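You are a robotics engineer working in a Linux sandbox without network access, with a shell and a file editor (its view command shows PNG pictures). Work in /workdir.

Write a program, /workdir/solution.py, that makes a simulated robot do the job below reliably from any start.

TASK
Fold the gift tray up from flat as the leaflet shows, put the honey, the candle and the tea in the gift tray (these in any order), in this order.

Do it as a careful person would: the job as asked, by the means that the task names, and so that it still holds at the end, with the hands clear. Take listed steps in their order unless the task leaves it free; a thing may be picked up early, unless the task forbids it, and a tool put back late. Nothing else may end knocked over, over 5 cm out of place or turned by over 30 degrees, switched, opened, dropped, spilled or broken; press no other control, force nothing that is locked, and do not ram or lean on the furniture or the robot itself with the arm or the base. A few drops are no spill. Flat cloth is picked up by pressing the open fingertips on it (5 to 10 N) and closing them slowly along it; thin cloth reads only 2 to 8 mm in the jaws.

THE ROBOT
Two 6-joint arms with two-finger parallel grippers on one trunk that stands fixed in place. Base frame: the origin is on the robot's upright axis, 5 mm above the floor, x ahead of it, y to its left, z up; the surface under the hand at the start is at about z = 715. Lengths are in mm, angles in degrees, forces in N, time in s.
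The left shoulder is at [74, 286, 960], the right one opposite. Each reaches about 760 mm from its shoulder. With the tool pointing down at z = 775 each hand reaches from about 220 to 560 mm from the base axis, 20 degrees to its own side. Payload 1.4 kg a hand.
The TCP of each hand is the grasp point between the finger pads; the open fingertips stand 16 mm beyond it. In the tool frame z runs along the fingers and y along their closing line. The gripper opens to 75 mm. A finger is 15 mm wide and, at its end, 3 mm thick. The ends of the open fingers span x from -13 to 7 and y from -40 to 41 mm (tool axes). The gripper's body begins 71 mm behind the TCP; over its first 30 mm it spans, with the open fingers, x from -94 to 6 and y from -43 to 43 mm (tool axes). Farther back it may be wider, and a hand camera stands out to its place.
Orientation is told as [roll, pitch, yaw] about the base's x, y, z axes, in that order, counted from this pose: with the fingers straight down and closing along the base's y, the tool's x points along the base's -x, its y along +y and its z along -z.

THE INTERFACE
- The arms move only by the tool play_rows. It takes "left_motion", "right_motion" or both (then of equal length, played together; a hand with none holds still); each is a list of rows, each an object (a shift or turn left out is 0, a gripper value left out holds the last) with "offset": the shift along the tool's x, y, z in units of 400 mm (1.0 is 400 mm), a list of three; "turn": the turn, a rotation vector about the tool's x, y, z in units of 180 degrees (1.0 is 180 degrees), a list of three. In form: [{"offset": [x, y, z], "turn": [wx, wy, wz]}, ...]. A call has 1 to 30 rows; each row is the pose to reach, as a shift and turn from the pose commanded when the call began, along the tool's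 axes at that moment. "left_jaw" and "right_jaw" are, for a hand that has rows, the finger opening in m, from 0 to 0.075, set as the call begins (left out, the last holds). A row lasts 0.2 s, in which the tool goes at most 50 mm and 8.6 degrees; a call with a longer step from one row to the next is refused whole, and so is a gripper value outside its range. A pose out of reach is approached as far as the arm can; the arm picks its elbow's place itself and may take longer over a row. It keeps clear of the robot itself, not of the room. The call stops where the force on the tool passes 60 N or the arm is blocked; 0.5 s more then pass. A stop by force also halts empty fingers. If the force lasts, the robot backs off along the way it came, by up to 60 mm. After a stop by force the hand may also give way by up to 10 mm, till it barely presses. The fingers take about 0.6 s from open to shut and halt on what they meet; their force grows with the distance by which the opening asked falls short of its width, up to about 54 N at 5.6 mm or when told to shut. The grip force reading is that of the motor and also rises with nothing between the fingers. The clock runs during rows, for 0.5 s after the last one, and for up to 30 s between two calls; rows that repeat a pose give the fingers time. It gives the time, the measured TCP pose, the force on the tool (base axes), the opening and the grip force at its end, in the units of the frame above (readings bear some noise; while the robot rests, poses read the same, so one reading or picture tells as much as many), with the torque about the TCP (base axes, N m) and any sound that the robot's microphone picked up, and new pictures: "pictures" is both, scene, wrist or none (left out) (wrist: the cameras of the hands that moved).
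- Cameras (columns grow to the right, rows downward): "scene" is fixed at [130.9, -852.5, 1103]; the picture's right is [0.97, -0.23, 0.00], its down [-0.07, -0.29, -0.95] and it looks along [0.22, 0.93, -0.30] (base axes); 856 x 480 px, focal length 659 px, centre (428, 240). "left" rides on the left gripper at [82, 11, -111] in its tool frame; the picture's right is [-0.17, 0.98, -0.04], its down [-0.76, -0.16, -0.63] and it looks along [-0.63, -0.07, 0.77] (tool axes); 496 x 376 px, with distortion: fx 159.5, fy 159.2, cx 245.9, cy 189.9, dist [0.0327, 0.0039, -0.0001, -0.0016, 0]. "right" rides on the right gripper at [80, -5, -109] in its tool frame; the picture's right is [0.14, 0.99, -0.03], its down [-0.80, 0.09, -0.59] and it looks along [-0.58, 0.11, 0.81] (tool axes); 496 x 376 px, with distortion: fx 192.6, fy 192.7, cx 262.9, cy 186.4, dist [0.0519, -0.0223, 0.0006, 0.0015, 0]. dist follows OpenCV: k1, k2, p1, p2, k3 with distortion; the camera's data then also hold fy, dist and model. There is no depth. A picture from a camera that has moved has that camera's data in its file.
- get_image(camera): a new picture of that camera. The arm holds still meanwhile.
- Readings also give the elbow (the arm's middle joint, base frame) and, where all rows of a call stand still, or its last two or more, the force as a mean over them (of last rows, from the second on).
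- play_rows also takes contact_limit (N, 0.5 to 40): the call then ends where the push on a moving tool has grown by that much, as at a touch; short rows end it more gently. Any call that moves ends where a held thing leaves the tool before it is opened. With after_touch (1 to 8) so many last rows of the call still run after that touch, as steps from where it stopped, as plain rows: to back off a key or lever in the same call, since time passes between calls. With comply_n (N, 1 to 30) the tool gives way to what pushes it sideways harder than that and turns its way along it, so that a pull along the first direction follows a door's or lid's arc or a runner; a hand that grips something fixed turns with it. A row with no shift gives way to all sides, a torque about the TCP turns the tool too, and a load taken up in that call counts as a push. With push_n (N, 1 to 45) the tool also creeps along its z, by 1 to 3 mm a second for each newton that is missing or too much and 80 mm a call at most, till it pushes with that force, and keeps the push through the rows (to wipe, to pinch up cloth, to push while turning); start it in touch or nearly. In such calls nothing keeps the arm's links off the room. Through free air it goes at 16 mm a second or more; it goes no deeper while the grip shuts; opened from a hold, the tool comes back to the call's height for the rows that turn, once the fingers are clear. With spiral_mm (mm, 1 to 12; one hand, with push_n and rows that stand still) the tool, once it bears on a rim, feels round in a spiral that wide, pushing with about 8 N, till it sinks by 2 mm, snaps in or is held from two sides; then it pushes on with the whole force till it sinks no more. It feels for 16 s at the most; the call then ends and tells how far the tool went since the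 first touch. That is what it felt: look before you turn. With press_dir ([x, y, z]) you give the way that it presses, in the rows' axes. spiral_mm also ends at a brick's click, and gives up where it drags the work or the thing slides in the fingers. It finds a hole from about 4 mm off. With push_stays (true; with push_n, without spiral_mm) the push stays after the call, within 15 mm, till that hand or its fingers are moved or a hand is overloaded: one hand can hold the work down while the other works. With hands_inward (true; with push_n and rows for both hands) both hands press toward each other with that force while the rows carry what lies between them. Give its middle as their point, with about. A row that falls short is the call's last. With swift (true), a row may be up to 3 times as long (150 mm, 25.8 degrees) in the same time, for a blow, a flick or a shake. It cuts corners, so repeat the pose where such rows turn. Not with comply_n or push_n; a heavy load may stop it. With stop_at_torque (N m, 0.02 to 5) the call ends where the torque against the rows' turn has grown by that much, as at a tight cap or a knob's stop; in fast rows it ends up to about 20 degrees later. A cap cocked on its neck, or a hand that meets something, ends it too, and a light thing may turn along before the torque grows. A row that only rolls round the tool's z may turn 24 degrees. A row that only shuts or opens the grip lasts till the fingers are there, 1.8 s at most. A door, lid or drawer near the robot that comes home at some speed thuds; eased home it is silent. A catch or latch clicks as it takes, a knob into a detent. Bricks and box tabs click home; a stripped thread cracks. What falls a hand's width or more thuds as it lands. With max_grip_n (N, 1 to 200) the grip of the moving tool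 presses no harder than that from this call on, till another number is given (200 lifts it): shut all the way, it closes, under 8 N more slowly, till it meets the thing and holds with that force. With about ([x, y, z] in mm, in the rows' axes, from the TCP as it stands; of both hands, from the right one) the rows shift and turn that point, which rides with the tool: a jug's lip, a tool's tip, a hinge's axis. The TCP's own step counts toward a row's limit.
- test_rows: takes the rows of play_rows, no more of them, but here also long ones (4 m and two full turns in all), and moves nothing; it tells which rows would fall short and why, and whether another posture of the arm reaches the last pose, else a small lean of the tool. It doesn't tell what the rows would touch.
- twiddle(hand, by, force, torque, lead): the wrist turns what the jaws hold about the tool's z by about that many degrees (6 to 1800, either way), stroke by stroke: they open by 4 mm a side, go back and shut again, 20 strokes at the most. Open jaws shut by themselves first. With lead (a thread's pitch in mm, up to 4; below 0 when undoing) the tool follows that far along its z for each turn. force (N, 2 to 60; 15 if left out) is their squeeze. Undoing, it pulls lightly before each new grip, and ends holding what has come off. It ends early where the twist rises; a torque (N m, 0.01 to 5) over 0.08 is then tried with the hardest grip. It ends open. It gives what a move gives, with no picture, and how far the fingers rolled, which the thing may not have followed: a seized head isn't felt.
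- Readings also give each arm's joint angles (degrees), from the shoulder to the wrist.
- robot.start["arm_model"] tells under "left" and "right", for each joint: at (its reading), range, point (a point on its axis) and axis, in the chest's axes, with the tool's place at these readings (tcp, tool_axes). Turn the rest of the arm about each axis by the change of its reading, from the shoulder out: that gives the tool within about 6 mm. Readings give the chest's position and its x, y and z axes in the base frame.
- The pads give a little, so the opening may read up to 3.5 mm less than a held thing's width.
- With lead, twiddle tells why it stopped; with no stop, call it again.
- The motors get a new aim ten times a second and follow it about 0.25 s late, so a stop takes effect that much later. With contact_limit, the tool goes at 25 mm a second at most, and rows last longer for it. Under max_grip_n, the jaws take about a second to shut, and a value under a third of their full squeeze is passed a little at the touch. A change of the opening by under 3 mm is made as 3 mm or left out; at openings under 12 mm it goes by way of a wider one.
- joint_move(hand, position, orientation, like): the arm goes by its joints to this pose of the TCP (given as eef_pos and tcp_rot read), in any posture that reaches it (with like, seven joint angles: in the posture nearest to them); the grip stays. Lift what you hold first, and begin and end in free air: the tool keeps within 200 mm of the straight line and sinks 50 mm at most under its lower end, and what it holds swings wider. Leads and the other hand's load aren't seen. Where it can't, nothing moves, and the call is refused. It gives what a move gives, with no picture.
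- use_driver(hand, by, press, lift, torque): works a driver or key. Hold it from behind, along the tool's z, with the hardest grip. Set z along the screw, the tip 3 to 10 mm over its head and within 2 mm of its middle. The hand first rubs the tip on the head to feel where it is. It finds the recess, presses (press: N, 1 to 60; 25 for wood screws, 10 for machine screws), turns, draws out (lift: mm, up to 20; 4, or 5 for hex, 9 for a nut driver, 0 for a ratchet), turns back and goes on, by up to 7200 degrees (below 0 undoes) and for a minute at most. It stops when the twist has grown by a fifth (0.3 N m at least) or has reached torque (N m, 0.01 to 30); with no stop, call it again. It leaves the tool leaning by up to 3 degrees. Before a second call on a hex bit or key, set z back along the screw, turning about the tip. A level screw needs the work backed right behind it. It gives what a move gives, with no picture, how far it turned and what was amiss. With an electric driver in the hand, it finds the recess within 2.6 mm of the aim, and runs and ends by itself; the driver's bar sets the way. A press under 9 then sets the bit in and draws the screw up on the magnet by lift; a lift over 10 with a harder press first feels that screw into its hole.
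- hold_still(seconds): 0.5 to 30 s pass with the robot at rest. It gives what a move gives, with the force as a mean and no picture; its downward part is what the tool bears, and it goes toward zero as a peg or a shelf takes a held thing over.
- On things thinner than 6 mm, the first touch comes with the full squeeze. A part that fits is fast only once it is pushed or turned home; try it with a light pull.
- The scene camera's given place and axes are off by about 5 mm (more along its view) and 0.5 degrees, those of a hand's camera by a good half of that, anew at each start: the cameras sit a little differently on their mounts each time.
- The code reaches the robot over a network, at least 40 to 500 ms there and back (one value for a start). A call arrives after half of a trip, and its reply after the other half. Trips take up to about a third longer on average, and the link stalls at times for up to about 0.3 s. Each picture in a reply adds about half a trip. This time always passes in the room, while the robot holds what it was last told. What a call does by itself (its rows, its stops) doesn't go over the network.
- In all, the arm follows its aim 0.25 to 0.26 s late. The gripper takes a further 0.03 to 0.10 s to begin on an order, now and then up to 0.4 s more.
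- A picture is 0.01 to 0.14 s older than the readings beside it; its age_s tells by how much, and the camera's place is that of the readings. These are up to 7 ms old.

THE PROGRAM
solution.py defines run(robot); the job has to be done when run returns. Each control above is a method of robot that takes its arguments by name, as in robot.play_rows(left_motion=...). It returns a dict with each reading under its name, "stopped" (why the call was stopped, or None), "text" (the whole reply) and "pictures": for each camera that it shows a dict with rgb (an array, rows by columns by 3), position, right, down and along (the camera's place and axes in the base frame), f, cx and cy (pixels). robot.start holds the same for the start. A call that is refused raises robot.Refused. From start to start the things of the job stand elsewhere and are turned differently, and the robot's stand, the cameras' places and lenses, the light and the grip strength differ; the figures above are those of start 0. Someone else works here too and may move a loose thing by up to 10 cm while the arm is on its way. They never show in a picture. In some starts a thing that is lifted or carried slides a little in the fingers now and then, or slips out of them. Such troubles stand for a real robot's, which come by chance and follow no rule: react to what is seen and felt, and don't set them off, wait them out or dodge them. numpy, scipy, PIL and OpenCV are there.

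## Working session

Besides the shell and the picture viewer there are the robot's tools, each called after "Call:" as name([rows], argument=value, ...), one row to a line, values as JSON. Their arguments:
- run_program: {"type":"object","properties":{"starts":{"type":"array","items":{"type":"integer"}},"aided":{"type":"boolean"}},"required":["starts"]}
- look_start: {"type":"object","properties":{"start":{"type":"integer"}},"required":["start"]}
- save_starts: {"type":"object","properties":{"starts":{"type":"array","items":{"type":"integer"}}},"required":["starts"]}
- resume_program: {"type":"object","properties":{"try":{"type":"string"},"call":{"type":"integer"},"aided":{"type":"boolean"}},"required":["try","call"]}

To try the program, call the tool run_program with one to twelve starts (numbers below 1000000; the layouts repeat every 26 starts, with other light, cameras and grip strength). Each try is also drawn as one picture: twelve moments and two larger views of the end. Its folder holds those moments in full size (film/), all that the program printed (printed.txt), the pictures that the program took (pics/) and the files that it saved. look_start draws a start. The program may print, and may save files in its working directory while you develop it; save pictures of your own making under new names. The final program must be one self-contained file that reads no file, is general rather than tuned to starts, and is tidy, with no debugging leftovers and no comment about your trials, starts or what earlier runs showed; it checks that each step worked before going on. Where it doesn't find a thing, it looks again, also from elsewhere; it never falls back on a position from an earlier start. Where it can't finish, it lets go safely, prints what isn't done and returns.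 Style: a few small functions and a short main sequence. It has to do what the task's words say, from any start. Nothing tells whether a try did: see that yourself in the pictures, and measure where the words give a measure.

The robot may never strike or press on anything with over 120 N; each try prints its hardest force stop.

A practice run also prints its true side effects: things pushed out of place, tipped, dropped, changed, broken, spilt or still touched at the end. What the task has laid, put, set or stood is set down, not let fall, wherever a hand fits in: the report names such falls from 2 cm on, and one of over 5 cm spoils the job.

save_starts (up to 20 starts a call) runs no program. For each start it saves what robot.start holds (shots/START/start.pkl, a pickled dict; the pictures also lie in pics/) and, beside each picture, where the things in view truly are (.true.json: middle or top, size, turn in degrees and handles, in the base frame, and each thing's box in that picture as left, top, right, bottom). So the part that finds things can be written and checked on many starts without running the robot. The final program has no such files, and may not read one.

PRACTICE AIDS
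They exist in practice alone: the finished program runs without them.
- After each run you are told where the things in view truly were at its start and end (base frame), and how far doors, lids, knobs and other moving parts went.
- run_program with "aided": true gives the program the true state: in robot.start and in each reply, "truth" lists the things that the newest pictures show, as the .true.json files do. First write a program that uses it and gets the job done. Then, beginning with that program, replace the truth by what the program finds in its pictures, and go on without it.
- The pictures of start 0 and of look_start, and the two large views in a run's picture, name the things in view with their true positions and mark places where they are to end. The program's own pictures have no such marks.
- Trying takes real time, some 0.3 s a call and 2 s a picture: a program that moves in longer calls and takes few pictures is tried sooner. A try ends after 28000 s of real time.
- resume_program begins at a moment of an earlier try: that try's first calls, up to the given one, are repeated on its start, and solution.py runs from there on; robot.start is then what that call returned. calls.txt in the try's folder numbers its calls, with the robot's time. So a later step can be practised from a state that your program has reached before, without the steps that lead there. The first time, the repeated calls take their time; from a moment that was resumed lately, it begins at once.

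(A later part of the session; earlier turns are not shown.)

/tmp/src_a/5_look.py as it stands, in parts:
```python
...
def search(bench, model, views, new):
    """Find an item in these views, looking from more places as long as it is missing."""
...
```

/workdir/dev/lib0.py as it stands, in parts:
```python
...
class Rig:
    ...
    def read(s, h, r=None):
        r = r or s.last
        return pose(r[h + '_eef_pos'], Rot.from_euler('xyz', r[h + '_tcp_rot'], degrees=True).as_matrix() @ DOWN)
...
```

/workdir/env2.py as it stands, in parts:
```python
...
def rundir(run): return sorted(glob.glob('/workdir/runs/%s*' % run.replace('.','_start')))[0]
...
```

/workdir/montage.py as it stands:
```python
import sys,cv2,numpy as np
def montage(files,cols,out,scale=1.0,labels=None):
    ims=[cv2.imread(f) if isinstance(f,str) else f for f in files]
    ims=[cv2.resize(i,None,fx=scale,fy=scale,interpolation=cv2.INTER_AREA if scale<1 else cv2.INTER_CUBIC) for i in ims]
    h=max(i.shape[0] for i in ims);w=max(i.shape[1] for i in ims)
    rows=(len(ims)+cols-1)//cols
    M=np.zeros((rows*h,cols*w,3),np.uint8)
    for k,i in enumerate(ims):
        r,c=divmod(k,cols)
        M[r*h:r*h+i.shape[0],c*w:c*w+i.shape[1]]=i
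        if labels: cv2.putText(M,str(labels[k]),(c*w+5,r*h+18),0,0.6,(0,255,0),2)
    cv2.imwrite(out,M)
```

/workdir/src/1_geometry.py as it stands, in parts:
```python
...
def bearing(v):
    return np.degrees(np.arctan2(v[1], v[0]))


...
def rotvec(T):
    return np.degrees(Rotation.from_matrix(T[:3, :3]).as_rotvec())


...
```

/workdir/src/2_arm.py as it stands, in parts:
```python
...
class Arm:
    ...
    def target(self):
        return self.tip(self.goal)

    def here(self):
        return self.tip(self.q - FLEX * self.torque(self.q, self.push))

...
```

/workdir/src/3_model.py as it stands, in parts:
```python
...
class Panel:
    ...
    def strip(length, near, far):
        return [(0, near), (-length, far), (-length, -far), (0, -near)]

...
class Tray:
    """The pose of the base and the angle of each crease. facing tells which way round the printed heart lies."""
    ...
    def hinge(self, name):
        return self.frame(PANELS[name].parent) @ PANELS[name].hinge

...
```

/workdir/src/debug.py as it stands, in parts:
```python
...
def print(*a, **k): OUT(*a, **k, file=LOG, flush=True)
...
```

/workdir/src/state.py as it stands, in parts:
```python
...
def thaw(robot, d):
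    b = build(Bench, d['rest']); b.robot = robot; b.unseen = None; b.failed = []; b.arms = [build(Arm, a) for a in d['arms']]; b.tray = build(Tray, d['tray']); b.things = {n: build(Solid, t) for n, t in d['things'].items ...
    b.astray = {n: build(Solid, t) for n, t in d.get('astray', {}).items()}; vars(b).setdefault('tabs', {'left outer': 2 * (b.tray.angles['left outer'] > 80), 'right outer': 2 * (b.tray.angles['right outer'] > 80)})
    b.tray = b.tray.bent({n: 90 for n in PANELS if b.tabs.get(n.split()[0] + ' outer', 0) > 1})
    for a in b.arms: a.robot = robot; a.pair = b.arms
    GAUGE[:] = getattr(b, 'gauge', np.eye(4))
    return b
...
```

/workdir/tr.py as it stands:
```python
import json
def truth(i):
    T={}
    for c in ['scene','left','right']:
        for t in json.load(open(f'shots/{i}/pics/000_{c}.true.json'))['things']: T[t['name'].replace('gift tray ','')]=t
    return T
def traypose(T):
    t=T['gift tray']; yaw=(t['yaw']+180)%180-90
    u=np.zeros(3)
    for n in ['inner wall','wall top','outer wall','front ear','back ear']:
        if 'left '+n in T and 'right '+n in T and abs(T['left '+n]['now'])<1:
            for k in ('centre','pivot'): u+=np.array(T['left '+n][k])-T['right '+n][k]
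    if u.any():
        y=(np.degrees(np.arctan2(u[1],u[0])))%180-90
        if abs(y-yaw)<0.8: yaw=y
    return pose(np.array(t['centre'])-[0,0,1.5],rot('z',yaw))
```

```bash
cd /workdir && cat > e11.py <<'E'
# pinned steps in hinge coords: e11.py run wall from to
exec(open('env2.py').read())
import re
d=rundir(sys.argv[1]); W=sys.argv[2]; a0,a1=map(int,sys.argv[3:5]); D={x['n']:x for x in pickle.load(open(d+'/data.pkl','rb'))}; R=pickle.load(open(d+'/record.pkl','rb')); b=thaw(None,R[-1]['state'])
for l in open(d+'/log.txt'):
    if 'TRIAL' in l: print(l.strip())
    if not l.startswith('   .'): continue
    x=D[int(l.split()[0][1:])]
    if x['push'][2]>-15 or not a0<=x['n']<=a1: continue
    a=b.arms[x['side']<0]; a.q,a.goal,a.push=x['q'],x['goal'],x['push']; H=inv(Tray(x['tray']).hinge(W+' wall')); T=H@a.here(); G=H@a.target(); A=dict(re.findall(r'([A-Z]+)=(-?\d+)',l))
    e=rotvec(T@inv(G)); F=H[:3,:3]@x['F']; M=H[:3,:3]@x['M']*1000; roll=bearing((-G[2,2],-G[0,2]))
    print(x['n'],'a%d'%round(roll),'rot%.0f,%.0f,%.0f'%tuple(e),'F%d,%d,%d'%tuple(F.round()),'M%d,%d,%d'%tuple((M/10).round()),'w%.0f'%x['w'],'g%.0f'%float(re.search(r' g ([\d.]+)',l).group(1)),'W',A.get(W[0].upper()+'W',0),re.search(r'\((\d+)',l).group(1))
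E
python3 e11.py 078 back 43 200
```

```text
#43 TRIAL 20 0.7 32 13
52 a-3 rot0,1,-0 F5,2,35 M-31,88,7 w75 g0 W 0 333
53 a-3 rot-1,1,0 F-4,0,30 M15,-49,-1 w70 g16 W 0 335
54 a-3 rot-1,2,0 F-1,0,29 M5,-102,-3 w70 g16 W 0 335
55 a-3 rot-1,2,0 F-2,-1,30 M12,-113,2 w70 g16 W 0 335
56 a0 rot-1,1,-0 F-2,-1,30 M8,-118,3 w70 g16 W 3 335
57 a3 rot-1,1,0 F-2,0,30 M8,-123,14 w70 g16 W 7 335
58 a6 rot-1,0,0 F-3,1,29 M9,-121,4 w70 g16 W 11 335
59 a9 rot-1,0,-0 F0,0,30 M8,-73,-1 w49 g0 W 0 339
#62 TRIAL 20 0.7 32 50
70 a-3 rot0,0,0 F4,0,35 M-17,135,17 w74 g0 W 0 336
71 a-3 rot-1,1,0 F-6,-1,30 M13,-80,3 w68 g0 W 0 338
72 a-3 rot-2,2,0 F-2,1,30 M9,-109,1 w68 g0 W 0 338
73 a-3 rot-2,2,0 F-1,1,30 M9,-109,2 w67 g17 W 0 339
74 a0 rot-1,1,0 F-2,0,30 M9,-115,5 w66 g16 W 4 339
75 a3 rot-2,1,0 F-1,0,31 M7,-116,5 w66 g17 W 7 339
76 a6 rot-1,1,0 F-3,0,30 M10,-115,0 w66 g16 W 11 339
77 a9 rot-1,1,0 F-2,0,30 M5,-117,4 w66 g16 W 14 339
#80 TRIAL 20 0.2 32 50
89 a-3 rot-0,1,0 F4,0,34 M-6,123,2 w74 g0 W 0 336
90 a-3 rot-1,1,0 F-6,-1,30 M16,-84,2 w68 g0 W 0 339
91 a-3 rot-2,1,0 F-4,0,30 M7,-99,9 w68 g0 W 0 339
92 a-3 rot-2,1,0 F-3,0,30 M16,-96,0 w66 g16 W 0 339
93 a0 rot-1,2,0 F-1,-1,29 M11,-111,6 w66 g16 W 4 339
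94 a3 rot-2,1,0 F-1,0,29 M7,-116,10 w66 g17 W 7 339
95 a6 rot-2,1,0 F-2,0,29 M8,-115,10 w66 g16 W 11 339
96 a9 rot-2,1,0 F1,1,30 M5,-80,8 w59 g0 W 0 341
#99 TRIAL 20 0.2 32 13
108 a-3 rot0,1,-0 F1,1,35 M-23,53,3 w75 g0 W 0 338
109 a-3 rot-1,1,-0 F-5,-2,30 M15,-98,0 w68 g0 W 0 341
110 a-3 rot-1,2,-0 F-2,0,29 M7,-97,3 w68 g0 W 0 341
111 a-3 rot-1,1,-0 F-2,1,31 M5,-98,1 w67 g16 W 0 341
112 a0 rot-2,1,-0 F-2,0,30 M4,-119,8 w67 g16 W 4 341
113 a3 rot-1,1,-0 F-2,0,30 M9,-112,10 w67 g17 W 8 341
114 a6 rot-1,1,-0 F-1,0,30 M8,-114,10 w66 g16 W 11 341
115 a9 rot-1,1,0 F-3,0,30 M4,-119,8 w66 g16 W 14 341
116 a12 rot-1,1,-0 F-1,0,30 M3,-62,6 w46 g0 W 0 344
117 a16 rot-1,-0,-1 F1,-1,28 M3,-22,4 w18 g0 W 0 350
118 a20 rot-2,-1,-1 F1,-1,27 M6,-16,4 w14 g0 W 0 351
119 a24 rot-2,-1,-0 F0,-1,27 M4,-10,9 w14 g0 W 0 351
120 a28 rot-2,-1,-0 F0,-1,26 M3,-5,3 w14 g0 W 0 351
121 a32 rot-2,-2,-0 F-1,-1,25 M2,-3,8 w14 g0 W 0 351
122 a36 rot-3,-2,-0 F-3,0,24 M6,-7,6 w14 g0 W 0 351
123 a40 rot-1,-2,0 F-2,-1,27 M3,2,5 w13 g0 W 0 351
```

```bash
cd /workdir && ls && wc -l src/* && cat mk.sh && cat exp.py
```

```text
b4.py
b5.py
c1.py
c2.py
c3.py
c4.py
c5.py
c6.py
c7.py
c8.py
c9.out
c9.py
c9.sh
cal.pkl
d1.py
d2.py
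d3.py
d4.py
d5.py
d6.py
d7.py
dev
e1.py
e10.py
e11.py
e2.py
e3.py
e4.py
e5.py
e6.py
e7.py
e8.py
e9.py
ed.py
env.py
env2.py
exp.py
le.sh
lg.sh
log.txt
ls.sh
lw.sh
m1.png
m2.png
map1.txt
map2.txt
mk.sh
montage.py
old
pics
runs
shots
solution.py
src
start0
starts.pkl
tr.py
   85 src/1_geometry.py
  237 src/2_arm.py
  137 src/3_model.py
  237 src/4_vision.py
  148 src/5_bench.py
  133 src/5_look.py
  277 src/6_strokes.py
  146 src/7_fold.py
  134 src/8_pack.py
   20 src/9_main.py
   76 src/debug.py
   34 src/state.py
 1664 total
# usage: mk.sh [HELP(0/1)] [RESUME] [experiment file] ; mk.sh final
cd /workdir
cat src/[1-9]_*.py > solution.py
[ "$1" = final ] && exit
printf '\n\nHELP = %s; RESUME = "%s"\n' "${1:-0}" "$2" >> solution.py
cat src/state.py src/debug.py $3 >> solution.py
python3 -c "import solution"

def experiment(b):
    name = WHICH
    _, arm, stroke = plan_wall(b, name, b.tray)[0]
    b.park(b.other(arm))
    for grip, share, force, jaw, rolls in TRIALS:
        print('#%d TRIAL' % b.robot.n, grip, share, force, jaw)
        b.travel(arm, stroke(b.tray)[0]); track(b, arm)
        _, spot, heading, tilt, roll = stroke.args; H = b.tray.hinge(name); inset = 16
        def at(a, width, z=-0.5): return astride(H, inset, spot, z, a, width, heading, tilt)
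        def pinned(a, width, share=1, **how):
            moment = force * width * cos(a) / 2 - np.interp(width, (20, 70), (250, 60))
            return Key(at(a, width), width, np.r_[-force * UP, H[:3, 1] * share * moment], speed=18, **how)
        shut = dict(jaw=jaw, grip=grip)
        keys = land(at(-3, 75, 1.5), 75, force, 80) + [pinned(-3, 68, -0.2), pinned(-3, 68, share), pinned(-3, 68, share, rest=3, **shut)]
        keys += [pinned(a, 68, rest=2, **shut) for a in rolls]
        keys += [Key(at(0, 75), 75, -10 * UP), Key(at(0, 75), 75), Key(raised(at(0, 75), 80), 75)]
        arm.follow(keys)
        b.tray.angles[name] = 0
S = (0, 3, 6, 9)
WHICH = 'back wall'; TRIALS = [(20, 0.7, 32, 13, S), (20, 0.7, 32, 50, S), (20, 0.2, 32, 50, S), (20, 0.2, 32, 13, S + (12, 16, 20, 24, 28, 32, 36, 40))]
```

```bash
cd /workdir && cat src/1_geometry.py src/2_arm.py src/3_model.py
```

```text
"""Fold the gift tray up from flat, then stand the honey, the candle and the tea in it.

Lengths are in mm, angles in degrees and forces in N. A pose is a 4 x 4 matrix in the base frame.
"""
from contextlib import suppress
from functools import partial
from itertools import cycle, islice, product

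import cv2
import numpy as np
from numpy.linalg import inv, norm
from scipy.optimize import least_squares
from scipy.spatial.distance import cdist
from scipy.spatial.transform import Rotation


class Setback(Exception):
    """A step did not go as planned: look again and try it anew."""


class GivenUp(Exception):
    """A step has failed too often."""


# ---------------------------------------------------------------- geometry

UP = np.array([0.0, 0.0, 1.0])
FINGERS_DOWN = np.diag([-1.0, 1.0, -1.0])


def sin(angle):
    return np.sin(np.radians(angle))


def cos(angle):
    return np.cos(np.radians(angle))


def bearing(v):
    return np.degrees(np.arctan2(v[1], v[0]))


def pose(shift=(0, 0, 0), turn=(0, 0, 0)):
    """The pose with this origin and this rotation vector."""
    T = np.eye(4)
    T[:3, :3], T[:3, 3] = cv2.Rodrigues(np.radians(np.array(turn, float)))[0], shift
    return T


def twist(x):
    return pose(x[:3], x[3:6])


def rotvec(T):
    return np.degrees(Rotation.from_matrix(T[:3, :3]).as_rotvec())


def apply(T, points):
    return np.asarray(points, float) @ T[:3, :3].T + T[:3, 3]


def raised(T, height):
    return pose((0, 0, height)) @ T


def distance(A, B):
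    return norm(A[:3, 3] - B[:3, 3])


def blend(A, B, s):
    step = inv(A) @ B
    return A @ pose(s * step[:3, 3], s * rotvec(step))


def steps(A, B, mm, degrees):
    return max(1, int(np.ceil(max(distance(A, B) / mm, norm(rotvec(inv(A) @ B)) / degrees))))


def hand(tip, heading, lean=(0, 0)):
    """Fingers down at tip, their sloping side towards heading, the wrist leaning by (x, y) degrees."""
    T = pose(tip, (-lean[1], lean[0], 0)) @ pose(turn=(0, 0, heading))
    T[:3, :3] = T[:3, :3] @ FINGERS_DOWN
    return T


# ---------------------------------------------------------------- the arms

JOINTS = [0, 1, 3, 4, 5, 6]
STIFFNESS = np.radians([80e3, 80e3, 80e3, 10e3, 10e3, 10e3])  # of the motors, N mm a degree
FLEX = np.array([0.12, 0.11, 0.09, 0.1, 0.37, 0.45]) / 1000  # beyond the motors, degrees a N mm
MOST_GIVE = 170
TIP = pose((1, 0, 16))
# Balls that fill a finger (x, z, radius) and the palm, wrist and camera (x, y, z, radius), from the fingertips.
FINGER = np.array([(4, -2, 2), (3, -14, 2.5), (3, -28, 3.3), (0, -42, 6), (-3, -56, 9), (-6, -70, 12), (-5, -2, 2),
                   (-15, -14, 2.5), (-26, -28, 3.3), (-36, -42, 5), (-50, -56, 6), (-70, -68, 7), (-88, -74, 7)])
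PALM = np.array([(x, y, -92, 12) for x in (-85, -58, -32, -5) for y in (-31, 0, 31)]
                + [(-45, 0, z, 31) for z in (-130, -158, -186)] + [(50, 0, -118, 10), (95, 0, -132, 22)])


def forward(side, q):
    """The TCP's pose, the joints' axes and a point on each of them."""
    links = [((60, 300 * side, 960), (0, 0, -side)), ((20.1, 0, 0), (0, 1, 0)), ((0, 0, 264), (0, 1, 0)),
             ((-60, 0, 245), (0, 1, 0)), ((0, 0, 74.4), (-side, 0, 0)), ((0, 0, 0), (0, 0, -side))]
    T, axes, points = np.eye(4), [], []
    for (offset, axis), angle in zip(links, q - np.array([0, 0, 0, 0, 90, 0])):
        T = T @ pose(offset, np.multiply(axis, angle))
        axes.append(T[:3, :3] @ axis)
        points.append(T[:3, 3])
    return T @ pose((44, 0, 166)), np.array(axes), np.array(points)


def inverse(side, T):
    """The joint angles for a pose of the TCP; out of reach, the elbow comes out straight."""
    wrist = apply(T, (-44, 0, -166)) - (60, 300 * side, 960)
    R = pose(turn=(0, 0, -bearing(wrist))) @ T
    pitch = bearing((R[2, 2], R[0, 2])) % 360
    r, z = norm(wrist[:2]) - 20.1 - 74.4 * sin(pitch), wrist[2] - 74.4 * cos(pitch)
    upper, fore = 264, np.hypot(60, 245)
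    bend = np.degrees(np.arccos(np.clip((r * r + z * z - upper ** 2 - fore ** 2) / (2 * upper * fore), -1, 1)))
    shoulder = bearing((z, r)) - bearing((upper + fore * cos(bend), fore * sin(bend)))
    elbow = bend + bearing((245, 60))
    return np.array([-side * bearing(wrist), shoulder, elbow, pitch - shoulder - elbow,
                     90 + side * bearing((norm(R[1, :2]), R[1, 2])), -side * bearing((R[1, 1], R[1, 0]))])


def fingers(width):
    x, z, r = FINGER.T
    return np.vstack([np.c_[x, side * (width / 2 + r), z, r] for side in (1, -1)])


class Key:
    """A pose on a stroke, with the opening there and the push (force, moment) that the fingertips exert.

    jaw is the opening asked for, if less than width. With rest=0 the move flows on into the next key.
    load is the item in the jaws, placed from the fingertips.
    """

    def __init__(self, T, width=0, push=(0, 0, 0), jaw=None, grip=200, rest=1, speed=60, exact=False, load=None):
        self.T, self.width, self.push, self.load = T, width, np.r_[push, 0.0, 0.0, 0.0][:6], load
        self.jaw, self.grip = width if jaw is None else jaw, grip
        self.rest, self.speed, self.exact = rest, speed, exact


class Arm:
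    """One soft arm: takes true fingertip poses and allows for its joints' errors, sag and friction."""

    def __init__(self, robot, name, pair):
        self.robot, self.name, self.pair = robot, name, pair
        self.side = 1 if name == "left" else -1
        self.foot = pose((60, 300 * self.side, 920))
        self.limits = np.array(robot.start["arm_model"][name]["range"])[JOINTS]
        self.limits[2, 0] = 25
        self.error = np.zeros(18)  # of the joints' zeros, the foot's pose and the camera's pose
        self.clicks, self.adrift = 0, True
        self.note(robot.start)
        self.take_up()
        self.mount = inv(self.reading @ TIP) @ camera_pose(robot.start["pictures"][name])

    def note(self, reply):
        turn = Rotation.from_euler("xyz", reply[self.name + "_tcp_rot"], degrees=True).as_rotvec()
        self.reading = pose(reply[self.name + "_eef_pos"], np.degrees(turn)) @ hand((0, 0, 0), 0)
        self.q = inverse(self.side, self.reading)
        self.width, self.squeeze = reply[self.name + "_gripper_width"], reply[self.name + "_gripper_force"]
        self.reply = reply

    def take_up(self):
        """Take the pose that is read for the one commanded."""
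        self.sent, self.goal, self.motor = self.reading, self.q, self.q
        self.sense, self.trim, self.push = np.zeros(6), np.zeros(6), np.zeros(6)

    def anchor(self):
        """Command the pose that is read, so that later rows start from a known pose."""
        reply = self.robot.joint_move(hand=self.name, position=self.reply[self.name + "_eef_pos"],
                                      orientation=self.reply[self.name + "_tcp_rot"],
                                      like=self.reply[self.name + "_joint angles"])
        self.take_up()
        self.note(reply)
        self.adrift = False

    def let_go(self, height):
        """Stop pushing, open unless shut and rise straight up to this height, from wherever a stop has left the hand."""
        width = max(self.width + 16, 64) * (self.width > 1)
        for rise in (0, 1):
            self.anchor()
            with suppress(Setback):
                T = self.target()
                self.follow([Key(raised(T, rise * max(0, height - T[2, 3])), width)])
        self.anchor()

    def torque(self, q, push, point=TIP):
        """The joints' torques for a push, cut down where the arm would give so far that it counts as blocked."""
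        T, axes, points = forward(self.side, q)
        levers = np.cross(axes, (T @ point)[:3, 3] - points)
        torque = levers @ push[:3] + axes @ push[3:]
        return torque * MOST_GIVE / max(MOST_GIVE, norm(np.radians(torque / STIFFNESS) @ levers))

    def sag(self, q):
        return FLEX * self.torque(q, np.array([0, 0, -15, 0, 0, 0]), pose((-35, 0, -130)))

    def stance(self, error):
        return self.foot @ twist(error[6:12]) @ inv(self.foot)

    def tip(self, q, error=None):
        """Where the fingertips truly are when the joints read q."""
        error = self.error if error is None else error
        return self.stance(error) @ forward(self.side, q + error[:6] + self.sag(q))[0] @ TIP

    def eye(self, q, error):
        return self.tip(q, error) @ self.mount @ twist(error[12:])

    def posture(self, T):
        """The true joint angles with the fingertips at T."""
        return inverse(self.side, inv(self.stance(self.error)) @ T @ inv(TIP))

    def joints(self, T):
        q = self.posture(T) - self.error[:6]
        return q - self.sag(q)

    def strained(self, key):
        """Where the fingertips would go if nothing bore the key's push."""
        q = self.joints(key.T)
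        return self.tip(q + self.torque(q, key.push) * (FLEX + 1 / STIFFNESS))

    def margin(self, T):
        q = self.posture(T) - self.error[:6]
        return min((q - self.limits[:, 0]).min(), (self.limits[:, 1] - q).min())

    def target(self):
        return self.tip(self.goal)

    def here(self):
        return self.tip(self.q - FLEX * self.torque(self.q, self.push))

    def bears_on(self, T):
        return self.push.any() and steps(self.target(), T, 15, 8) == 1

    def balls(self, T, width, load=None):
        """Balls that fill the fingers, palm, wrist, camera, wrist motor and forearm, in that order, and the load."""
        _, axes, points = forward(self.side, self.posture(T))
        body = np.vstack([fingers(width), PALM])
        body[:, :3] = apply(T, body[:, :3])
        motor = [(*(points[4] + self.side * axes[4] * s), r) for s, r in ((40, 31), (72, 36))]
        forearm = [(*p, 38) for p in np.linspace(points[3], points[2], 6)]
        return np.vstack([body, motor, forearm] + [(*p, 0) for p in (apply(T, load.corners()) if load else [])])

    def command(self, q, push):
        """The TCP pose to ask for, so that the joints come to rest at q under this push."""
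        torque = self.torque(q, push)
        motor = q + FLEX * torque
        self.sense = np.clip(self.sense + (motor - self.motor) / 0.1, -1, 1)
        self.goal, self.push, self.motor = q, push, motor
        points = forward(self.side, q)[2]
        friction = np.array([0.4, norm((points[4] - points[1])[:2]) / 300, 0.8, 0.7, 0.62, 0.62])
        aim = motor + self.sense * friction + self.trim + torque / STIFFNESS
        return forward(self.side, np.clip(aim, *(self.limits + (1, -1)).T))[0]

    def play(self, track, key=None):
        """Go through a list of (joint angles, push), one row or more for each, with the jaws set as for key."""
        poses = [self.sent]
        for q, push in track:
            A, B = poses[-1], self.command(q, push)
            n = steps(A, B, 48, 8.3)
            poses += [blend(A, B, (i + 1) / n) for i in range(n)]
        for i in range(1, len(poses), 30):
            shifts = inv(self.sent) @ np.array(poses[i:i + 30])
            call = {self.name + "_motion": [{"offset": (T[:3, 3] / 400).tolist(), "turn": (rotvec(T) / 180).tolist()}
                                            for T in shifts]}
            if key:
                call.update({self.name + "_jaw": float(np.clip(key.jaw, 0, 75)) / 1000, "max_grip_n": key.grip})
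            self.note(self.robot.play_rows(**call))
            self.sent = poses[i:i + 30][-1]
            self.clicks += self.reply["text"].count("click")
            if self.reply["stopped"] or "out of reach" in self.reply["text"]:
                return self.halted(track, key)

    def halted(self, track, key):
        """A stop has halted both arms on this track; go on only if it was card that slid off a pad."""
        for arm in self.pair:
            arm.note(self.reply)
            arm.take_up()
            arm.adrift = True
        if "held thing" not in self.reply["text"] or not key or key.load:
            raise Setback(self.reply["stopped"] or "the %s arm fell short of a pose" % self.name)
        self.play(track[1 + np.argmin([norm(q - self.q) for q, _ in track]):], key)

    def follow(self, keys):
        """Move through the keys in straight lines."""
        track, T, push = [], self.target(), self.push
        for key in keys:
            if key.push[2] < -20 <= push[2] and (self.here() - key.T)[2, 3] > 14:
                self.adrift = True
                raise Setback("the %s hand is held up above the place where it is to press" % self.name)
            n = steps(T, key.T, key.speed / 5, min(key.speed / 12, 7))
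            for i in range(1, n + key.rest + 1):
                share = min(1, i / min(3, n + key.rest))
                track.append((self.joints(blend(T, key.T, min(1, i / n))), push + share * (key.push - push)))
            T, push = key.T, key.push
            if key.rest:
                self.play(track, key)
                track = []
            if key.exact:
                self.settle()

    def close_on(self, key):
        """Close step by step till the fingers halt, and give that setting: in one go they overshoot and crush a carton."""
        for jaw in np.arange(self.width - 4, 20, -3.2):
            self.play([(self.goal, self.push)] * 2, Key(key.T, jaw, grip=key.grip))
            if self.width > jaw + 4:
                return jaw
        raise Setback("there is nothing between the fingers")

    def settle(self):
        """Work off what friction has left between the goal and the reading."""
        for _ in range(3):
            if distance(self.here(), self.target()) > 1.2:
                miss = self.motor - self.q
                short = miss * self.sense > 0
                self.trim = np.clip(self.trim + np.where(short, miss, 0), -1, 1)
                self.sense = np.where(~short & (np.abs(miss) > 0.1), 0.8 * np.sign(miss), self.sense)
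                self.play([(self.goal, self.push)] * 2)


# ---------------------------------------------------------------- the things

def crease(angle, reach, z=0):
    """A hinge's frame: y along the crease, the panel lying towards -x."""
    return pose(turn=(0, 0, angle)) @ pose((-reach, 0, z))


class Panel:
    """A piece of the blank: the panel it hangs on, its hinge, its outline and which of its edges are cut."""

    def __init__(self, parent, hinge, outline, cuts):
        self.parent, self.hinge = parent, hinge
        self.corners = np.array([(x, y, z) for x, y in outline for z in (-1.5, 1.5)])
        self.cuts = []
        for i in cuts:
            face = self.corners[2 * i:2 * i + 4]
            normal = np.cross(face[2] - face[0], UP)
            self.cuts.append((face, normal * np.sign(normal @ (face[0] - self.corners.mean(0)))))


def blank():
    """The panels round the base; the tray's x points to the back wall and its y to the left end."""
    def strip(length, near, far):
        return [(0, near), (-length, far), (-length, -far), (0, -near)]

    ear = np.array([(0, 51.8), (-38, 48.8), (-63.4, 35.5), (-63.4, 5), (0, 2)])
    panels = {wall: Panel(None, crease(angle, 66.5, 1.5), strip(53.5, 100, 100), [1]) for wall, angle in zip(WALLS, (0, 180))}
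    for end, s in ENDS.items():
        panels[end + " front ear"] = Panel("front wall", crease(-90 * s, 100), ear * (1, -s), [0, 1, 2])
        panels[end + " back ear"] = Panel("back wall", crease(90 * s, 100), ear * (1, s), [0, 1, 2])
        panels[end + " outer"] = Panel(None, crease(-90 * s, 103.3, 1.5), strip(53, 67.5, 67.5), [0, 2])
        panels[end + " top"] = Panel(end + " outer", crease(0, 53), strip(6.9, 64, 64), [])
        panels[end + " inner"] = Panel(end + " top", crease(0, 6.9), strip(52.2, 64, 61.5), [0, 1, 2])
    return panels


WALLS = ("front wall", "back wall")
ENDS = {"left": 1, "right": -1}
PANELS = blank()
BASE = np.array(list(product((-66.5, 66.5), (-103.3, 103.3), (3,))))
SLOT = np.array(list(product((21, 49), (95, 99.5), (3,))))
HALF_HEART = np.array([(x, y, 3) for x, y in [(13.5, 0), (18.1, 5.4), (20.3, 10), (20.4, 16), (16.5, 23.7),
                                              (11.6, 26.9), (5.9, 27.9), (-2, 25.3), (-10.4, 18.4), (-28.3, 0)]])


def family(name):
    """A panel and all that hang on it."""
    return [name] + [m for n, panel in PANELS.items() if panel.parent == name for m in family(n)]


class Solid:
    """A box about the origin of T; radius rounds it out sideways, so that a thin one is a cylinder."""

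    def __init__(self, T, half, radius=0):
        self.T, self.half, self.radius = T, np.array(half, float), radius

    def moved(self, T):
        return Solid(T, self.half, self.radius)

    def footing(self):
        """The level frame under its middle; its y axis is level however it lies."""
        return pose((*self.T[:2, 3], self.corners()[:, 2].min()), (0, 0, bearing(self.T[:3, 1]) - 90))

    def postures(self, footing):
        """The ways it may lie there, upright first."""
        turned = [self.moved(pose(turn=turn)) for turn in ((0, 0, 0), (0, 90, 0))]
        turned += [] if self.radius else [Solid(np.eye(4), self.half[[0, 2, 1]])]
        return [solid.moved(footing @ inv(solid.footing()) @ solid.T) for solid in turned]

    def gap(self, balls):
        def outside(d):
            return norm(np.maximum(d, 0), axis=1) + np.minimum(d.max(1), 0)

        d = np.abs((balls[:, :3] - self.T[:3, 3]) @ self.T[:3, :3]) - self.half
        return (outside(np.c_[outside(d[:, :2]) - self.radius, d[:, 2]]) - balls[:, 3]).min()

    def corners(self):
        angles = np.arange(9, 360, 18)
        ring = np.c_[cos(angles), sin(angles), 0 * angles]
        ring = ring * self.radius + np.sign(ring) * self.half
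        return apply(self.T, np.vstack([ring + UP * self.half, ring - UP * self.half]))


def box_round(T, points):
    return Solid(T @ pose((points.min(0) + points.max(0)) / 2), np.ptp(points, axis=0) / 2)


TRUNK = Solid(pose((-14, 0, 812)), (186, 425, 33))


class Tray:
    """The pose of the base and the angle of each crease. facing tells which way round the printed heart lies."""

    def __init__(self, T, angles=None, facing=1):
        self.T, self.angles, self.facing = T, angles or dict.fromkeys(PANELS, 0.0), facing

    def moved(self, T):
        return Tray(T, dict(self.angles), self.facing)

    def bent(self, angles):
        return Tray(self.T, {**self.angles, **angles}, self.facing)

    def standing(self):
        return [wall for wall in WALLS if self.angles[wall] > 52]

    def curl(self, name):
        """How far a panel is bent; an end flap counts with all its three creases."""
        return sum(self.angles[n] for n in PANELS if n == name or n in family(name) and "ear" not in n)

    def hinge(self, name):
        return self.frame(PANELS[name].parent) @ PANELS[name].hinge

    def frame(self, name):
        return self.T if name is None else self.hinge(name) @ pose(turn=(0, self.angles[name], 0))

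    def rim(self, names=PANELS):
        """Points along the edges of the named panels."""
        return np.vstack([apply(self.frame(n), np.vstack(np.linspace(PANELS[n].corners[:-2:2], PANELS[n].corners[2::2], 9)))
                          for n in names])

    def solids(self, skip=(), above=8):
        frames = [(self.frame(name), panel.corners) for name, panel in PANELS.items() if name not in skip]
        return [box_round(T, P) for T, P in frames if apply(T, P)[:, 2].max() > self.T[2, 3] + above]

    def shapes(self, eye):
        """(convex patch, how red it is) as seen from eye, from the lowest to the highest."""
        shapes = [(BASE, 1)] + [(HALF_HEART * (self.facing, s, 1), 0) for s in (1, -1)]
        shapes += [(SLOT * (a, b, 1), 0.3) for a, b in product((1, -1), repeat=2)]
        shapes = [(apply(self.T, P), value) for P, value in shapes]
        frames = [(self.frame(name), panel) for name, panel in PANELS.items()]
        for T, panel in sorted(frames, key=lambda f: apply(f[0], f[1].corners)[:, 2].max()):
            shapes.append((apply(T, panel.corners), 1))
            seen_from = (eye - T[:3, 3]) @ T[:3, :3]
            shapes += [(apply(T, face), 0) for face, normal in panel.cuts if normal @ (seen_from - face[0]) > 0]
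        return shapes
```

```bash
cd /workdir && cat src/6_strokes.py
```

```text
# ---------------------------------------------------------------- strokes

def astride(H, x, y, z, roll, width, heading, tilt):
    """The hand closing across the crease H, its inner fingertip at (x, y, z), rolled inwards about the crease."""
    return H @ pose((x, y, z), (0, roll, 0)) @ hand((-width / 2, 0, abs(tilt) / 10), heading, (0, tilt))


def land(T, width, force, height=90, aside=(0, 0, 0)):
    """Come down on T, from a little aside, and bear on it."""
    above = pose(aside) @ T
    return [Key(raised(above, height), width), Key(raised(above, 40), width, rest=0, speed=80),
            Key(raised(above, 9), width, rest=0, speed=80), Key(raised(T, 7), width, exact=True),
            Key(raised(T, -2), width, speed=25), Key(raised(T, -2), width, -force * UP, rest=2)]


def hold_stroke(spot, tray):
    """Bear on the base at one end and brace it against the hand that works at the other."""
    keys = land(tray.T @ spot, 0, 32)
    return keys + [Key(keys[-1].T, 0, keys[-1].push[:3] - 3 * np.sign(spot[1, 3]) * tray.T[:3, 1])]


def drag_stroke(route, spot, heading, tilt, tray):
    """Bear on the base and drag the tray along the route; this shifts it but cannot turn it."""
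    grip, way = hand((0, spot, 3), heading, (tilt, 0)), (route[-1] - tray.T)[:3, 3]
    slide = [Key(T @ grip, 0, 1.8 * way / norm(way) - 7 * UP, rest=0) for T in route]
    return land(tray.T @ grip, 0, 6) + slide + [Key(slide[-1].T, rest=3), Key(raised(slide[-1].T, 90), speed=100)]


def wall_stroke(name, spot, heading, tilt, roll, tray):
    """Pin the base with one finger, press the wall's edge with the other and roll the wall up with the hand."""
    H, angle, length = tray.hinge(name), tray.angles[name], 53.5
    out, up = length * cos(angle), length * sin(angle)
    inset, force = min(50, (69.5 if angle < 12 else 72) - out), 32
    shut = dict(jaw=max(13, inset * cos(roll) + 3 - inset * sin(roll) * np.tan(np.radians(75 - roll))),
                grip=20 if angle < 12 else 12)

    def at(a, width, z=-0.5):
        return astride(H, inset, spot, z, a, width, heading, tilt)

    def pinned(a, width, share=1, **how):
        """share moves the load from the outer finger (-1) to the inner one (1)."""
        moment = force * width * cos(a) / 2 - np.interp(width, (20, 70), (250, 60))
        return Key(at(a, width), width, np.r_[-force * UP, H[:3, 1] * share * moment], speed=18, **how)

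    def span(a):
        rise = np.clip((up + inset * sin(a)) / length, 0, 0.75)
        return min(out + inset, length * np.sqrt(1 - rise ** 2) + inset * cos(a))

    keys = land(at(-3, 75, 1.5), 75, force, 80, H[:3, 0] * (angle >= 12) * min(0, 62 - out - inset))
    keys += [pinned(-3, 68, -0.2), pinned(-3, 68, 0.7)] if angle < 12 else []
    keys += [pinned(-3, span(0), 0.7, rest=3, **shut)]
    keys += [pinned(a, span(a), rest=8 * (a == roll), **shut) for a in range(0, roll + 1, 8)]
    keys += [Key(at(a, 75), 75, -10 * UP, rest=a == 0) for a in (roll, roll / 2, 0)]
    return keys + [Key(keys[-1].T, 75), Key(raised(keys[-1].T, 80), 75, speed=100)]


def crease_stroke(name, spot, heading, tilt, roll, tray):
    """Press a wall far over with one finger, till the other meets the base, so that it springs back to upright."""
    H, span = tray.hinge(name), 13.5 / sin(roll)

    def key(angle, radius, lean=roll, width=span, force=0, height=0, **how):
        x, _, z = apply(pose(turn=(0, angle, 0)), (-radius, 0, -1.5)) + apply(pose(turn=(0, lean, 0)), (width, 0, 0))
        push = 3.5 * bool(force) * H[:3, 0] - force * UP
        return Key(astride(H, x, spot, z + height, lean, width, heading, tilt), width, push, **how)

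    come = [key(40, 50, 0, 65, height=58), key(40, 50, 0, 65), key(80, 35, 12)]
    press = [key(105, 36, force=1), key(118, 39, force=4), key(130, 40, force=8), key(142, 40, force=15),
             key(155, 40, force=32, rest=20, speed=18), key(150, 40, force=8), key(120, 38)]
    return come + press + come[::-1]


def grip_stroke(name, route, spot, heading, tilt, tray):
    """Take a standing wall by its faces and move the tray along the route with it."""
    def at(T, angle, radius=37):
        wall = T @ PANELS[name].hinge @ pose(turn=(0, angle, 0))
        return wall @ pose((-radius, spot, 0), (0, -90, 0)) @ hand((0, 0, 0), heading, (0, tilt))

    angle, shut = min(90, tray.angles[name] + 5), dict(jaw=0, grip=18)
    first, last = at(tray.T, angle), at(route[-1], angle)
    keys = [Key(at(tray.T, angle, 100), 45), Key(first, 45, exact=True), Key(first, 3, rest=3, **shut)]
    keys += [Key(at(T, angle), 3, rest=0, **shut) for T in route] + [Key(last, 3, **shut)]
    return keys + [Key(last, 50), Key(raised(last, -8), 30), Key(raised(last, 32), 30), Key(raised(last, 32), rest=2)]


def ear_stroke(name, heading, swivel, lean, tray):
    """Sweep an ear far round its crease with the shut fingers, so that it springs back to square."""
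    H, angle, up = tray.hinge(name), tray.angles[name], np.sign(PANELS[name].corners[0, 1])
    low = fingers(0)[fingers(0)[:, 2] > -30]

    def at(a, off=0):
        s = (a + 25) / 181
        T = tray.T @ hand((0, 0, 0), heading + up * swivel * s, lean + 12 * s * (H[:3, 2] @ tray.T[:3, :2]))
        E = H @ pose(turn=(0, a, 0))
        bulge = (low[:, :3] @ T[:3, :3].T @ E[:3, 2] + low[:, 3]).max()
        T[:3, 3] = apply(E, (-48, up * np.interp(a, (0, 65, 90, 150), (12, 26, 24, 14)), -1.5 - off - bulge))
        return T

    keys = [Key(raised(at(angle, 10), 70)), Key(at(angle, 10))]
    keys += [Key(at(a), rest=10 * (a == 156)) for a in np.linspace(angle, 156, 9)]
    return keys + [Key(at(115), rest=0), Key(at(78)), Key(raised(at(78), 65))]


def nudge_stroke(outer, spot, heading, tilt, roll, tray):
    """Slide the shut fingers along the table against the far edge of a flat end flap and curl it up by friction."""
    H, flat = tray.hinge(outer), tray.bent(dict.fromkeys(family(outer), 0))

    def at(a, off=0, z=0):
        E = flat.bent(dict(zip(family(outer), a * np.array([0.2, 0.4, 0.4])))).frame(family(outer)[-1])
        edge = apply(inv(H) @ E, (-52.2 - off, 0, 0))
        return astride(H, edge[0], spot, edge[2] + z, min(roll, 24 - a / 2.5), 5, heading, tilt)

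    keys = [Key(at(0, 7, 90)), Key(at(0, 7, 45), rest=0), Key(at(0, 7, 6), exact=True),
            Key(at(0, 7, -2), push=-3 * UP, speed=25), Key(at(0, 0, -2), push=H[:3, :3] @ (10, 0, -3), rest=2)]
    keys += [Key(at(a), push=(H @ pose(turn=(0, a, 0)))[:3, :3] @ (8, 0, 0.8 + a / 30), rest=7 * (a == 84), speed=40)
             for a in range(12, 85, 12)]
    return keys + [Key(at(84, 25)), Key(at(0, 30, 110), rest=3)]


def prop_stroke(name, spot, heading, tilt, tray):
    """Pin the base with one finger and with the other draw a wall that has come to lean outwards back to upright."""
    def at(width, force=0, height=0, **how):
        return Key(astride(tray.hinge(name), 18, spot, 1.5 + height, 9, width, heading, tilt), width, -force * UP, **how)

    keys = land(at(62).T, 62, 10, 80) + [at(width, 10, -2) for width in (52, 42, 34)]
    return keys + [at(25, 10, -2, jaw=22, grip=4, rest=3), at(36, 10, -2), at(36), at(50, height=10), at(50, height=80)]


def end_stroke(outer, heading, tilt, lean, tray):
    """Scoop a lifted end flap up and over the ears, tuck it down inside and squeeze it till its tabs snap in."""
    def key(x, z, roll, width=0, force=0, down=0, **how):
        push = H[:3, :3] @ (-x, 0, -z) * force / np.hypot(x, z) - down * UP  # force is towards the crease
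        return Key(astride(H, x, 0, z, roll, width, heading, tilt), width, push, exact=z == 4, **how)

    H = tray.hinge(outer)
    if tray.curl(outer) < 75:
        scoop = [(-122, 85, -12), (-122, 45, -12), (-122, 4, -12), (-102, 5, -20), (-82, 26, -lean),
                 (-60, 12, -lean, 0, 2.5), (-52, 28, -lean, 0, 2.5), (-38, 48, -28, 15, 1.5)]
        over = [(-24, 63, -28, 45), (-10, 75, -28, 45), (8, 78, -28, 45), (24, 70, -24, 45), (33, 56, -20, 45)]
        tuck = [(37, 40, -12, 46), (36, 20, 0, 42), (25, 12, 0, 28), (27, 10, 16, 39)]
        squeeze = [(23, 11, 16, 34), (18, 12, 8, 25)]
    else:  # it is curled up already: the outer finger has to raise it
        scoop = [(-100, 85, -12), (-100, 45, -12), (-100, 4, -12), (-72, 6, -lean), (-50, 6, -lean), (-42, 20, -45),
                 (-31, 34, -50)]
        over = [(-13, 55, -50, 55), (4, 76, -50, 55), (28, 76, -42, 48), (28, 64, -40, 30)]
        tuck = [(21, 56, -30, 20, 0, 3), (19, 47, -15, 17, 0, 8), (18, 38, 0, 17, 0, 10), (25, 32, 0, 28), (24, 14, 0, 28)]
        squeeze = []
    wring = [(10, 13, 0, 12), (9, 12, 8, 15, 0, 5), (9, 12, 14, 20, 0, 9), (9, 12, 18, 23, 0, 10)]
    keys = [key(*k) for k in scoop + over + tuck]
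    for clamped in (squeeze + wring, wring[:3]):  # rolling the shut jaws draws the inner wall down
        keys += [key(*k, jaw=0, grip=28, rest=2) for k in clamped] + [key(15, 13, 6, 28)]
    return keys + [key(41, 14, 0, 75), key(41, 90, 0, 75)]


# ---------------------------------------------------------------- plans: lists of (clearance, arm, stroke)

TILTS = (0, 10, -10, 20, -20)
SPOTS = (0, 35, -35, 70, -70)


def plan_wall(bench, name, tray):
    variants = product(bench.arms, SPOTS, (90, -90), TILTS[:1 if tray.angles[name] < 5 else 5], (40, 32))
    options = [(abs(spot) / 600 + abs(tilt) / 50 - roll / 30, arm, partial(wall_stroke, name, spot, heading, tilt, roll))
               for arm, spot, heading, tilt, roll in variants]
    return [bench.choose(options, tray, family(name))]


def with_holder(bench, arm, options, tray, skip, swing=()):
    """Have the other arm hold the base down at its own end, as upright as the working arm and the balls swing let it."""
    holder = bench.other(arm)
    places = product(((0, 0), (0, -12), (20, -24), (-25, 0)), ((62, 0), (62, 12), (55, 24)), range(-90, 61, 30))
    spots = [hand((x, y * holder.side, 3 + np.hypot(back, lean) / 7), heading * holder.side, (back, lean * holder.side))
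             for (x, back), (y, lean), heading in places]
    holds = [(2 * norm(T[:2, 2]) + abs(apply(T, (-22, 0, -55))[0]) / 80 - 0.6 * holder.bears_on(tray.T @ T),
              holder, partial(hold_stroke, T)) for T in spots]
    spot = min(spots, key=lambda T: apply(T, (-45, 0, -180)) @ (0.3, -holder.side, 0))  # the one most out of the way
    for _ in range(2):
        job = bench.choose(options, tray, skip, holder.balls(tray.T @ spot, 0))
        hold = bench.choose(holds, tray, (), np.vstack([*(arm.balls(key.T, key.width) for key in job[2](tray)), *swing]))
        spot = hold[2].args[0]
        if job[0] > 0.7:
            break
    return [hold, job]


def plan_crease(bench, name, tray):
    def plan(arm):
        own = arm.side * PANELS[name].hinge[1, 1]
        options = [(spot / 300 + abs(tilt) / 50 - roll / 60, arm, partial(crease_stroke, name, own * spot, heading, tilt, roll))
                   for spot, heading, tilt, roll in product((45, 65, 85), (90, -90), TILTS, (22, 16))]
        return with_holder(bench, arm, options, tray, family(name), swing)

    edge = np.linspace((-53.5, -100, 0), (-53.5, 100, 0), 21)
    swing = [(*p, -8) for a in range(95, 156, 12) for p in apply(tray.bent({name: a}).frame(name), edge)]
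    return max(map(plan, bench.arms), key=ease)


def plan_ear(bench, name, tray):
    end, wall, _ = name.split()
    arm, sense = bench.arms[end == "right"], np.sign(PANELS[name].corners[0, 1])
    leans = [(0, 0)] + [(size, way) for size in (12, 24) for way in range(0, 360, 45)]
    options = []
    for heading, swivel, (size, way) in product(arm.side * np.arange(0, 136, 15), (0, 45), leans):
        angles = np.array([0, 30, 156, 156])
        askew = heading + sense * (swivel * angles / 156 - angles) - (0 if wall == "front" else 180)
        leading = np.maximum(0, cos(askew) - 0.15).sum()  # the fingers' sloping side should trail
        options.append((size / 100 + swivel / 600 + leading / 4, arm,
                        partial(ear_stroke, name, heading, swivel, size * np.array([cos(way), sin(way)]))))
    return with_holder(bench, arm, options, tray, [name])


def plan_nudge(bench, outer, tray):
    arm = bench.arms["right" in outer]
    options = [(abs(spot) / 200 + abs(tilt) / 25 - roll / 20, arm, partial(nudge_stroke, outer, spot, heading, tilt, roll))
               for spot, heading, tilt, roll in product((0, 10, -10), (90, -90), TILTS, (8, 0))]
    return with_holder(bench, arm, options, tray, family(outer))


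def plan_prop(bench, name, tray):
    options = [(abs(tilt) / 50 + abs(spot) / 300, arm, partial(prop_stroke, name, spot, heading, tilt))
               for arm, spot, heading, tilt in product(bench.arms, SPOTS[:3], (90, -90), TILTS)]
    return [bench.choose(options, tray, [name])]


def plan_end(bench, outer, tray):
    arm = bench.arms["right" in outer]
    options = [(abs(tilt) / 50 - lean / 40, arm, partial(end_stroke, outer, heading, tilt, lean))
               for heading, tilt, lean in product((90, -90), TILTS, (42, 35, 28))]
    return with_holder(bench, arm, options, tray, [name for name in PANELS if arm.name in name])


def plan_move(bench, route, tray):
    """Move the tray by a standing wall, or else by dragging it."""
    if tray.standing():
        options = [(abs(spot) / 600 + abs(tilt) / 70, arm, partial(grip_stroke, wall, route, spot, heading, tilt))
                   for wall, arm, spot, heading, tilt in product(tray.standing(), bench.arms, SPOTS, (90, -90), TILTS)]
        return [bench.choose(options, tray, PANELS)]
    options = [(abs(spot) / 200 + abs(tilt) / 60, arm, partial(drag_stroke, route, spot, heading, tilt))
               for arm, spot, heading, tilt in product(bench.arms, (0, 40, -40), range(-90, 91, 30), (0, -15, -30))]
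    return [bench.choose(options, tray)]


def ease(plan):
    return min(clearance for clearance, _, _ in plan)


def awkwardness(T):
    """How far a pose of the tray is from the one that both arms reach best."""
    return norm(((T[0, 3] - 385) / 40, T[1, 3] / 150, bearing(T[:3, 0]) / 14))


def routes(bench):
    """Ways to unlike poses on which the tray touches nothing and stays on the table, the handiest first."""
    tray = bench.tray
    rim, body = (apply(inv(tray.T), tray.rim(names)) for names in (PANELS, WALLS))

    def room(T):
        balls = np.c_[apply(T, rim), np.zeros(len(rim))]
        on_table = (apply(T, body) @ bench.brink[:3]).min() + bench.brink[3]
        return np.array([thing.gap(balls) for thing in bench.things.values()] + [on_table + 18])

    needed = np.minimum(room(tray.T) - 2, 18)
    moves = sorted(product((-15, 0, 15), (-20, 0, 20), (-6, 0, 6) if tray.standing() else (0,)), key=np.count_nonzero)
    found, seen = [((0, 0, 0), [tray.T])], {(0, 0, 0)}
    for (x, y, a), route in found:
        for cell in [(x + dx, y + dy, a + da) for dx, dy, da in moves]:
            if cell not in seen and abs(cell[0]) <= 135 and abs(cell[1]) <= 180 and abs(cell[2]) <= 54:
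                seen.add(cell)
                T = pose((*cell[:2], 0)) @ tray.T @ pose(turn=(0, 0, cell[2]))
                if (room(T) >= needed).all():
                    found.append((cell, route + [T]))
    given = []
    for cell, route in sorted(found, key=lambda f: awkwardness(f[1][-1]) + norm(f[0][:2]) / 150):
        if all((np.abs(np.subtract(cell, other)) > (20, 25, 7)).any() for other in given):
            given.append(cell)
            yield route
```

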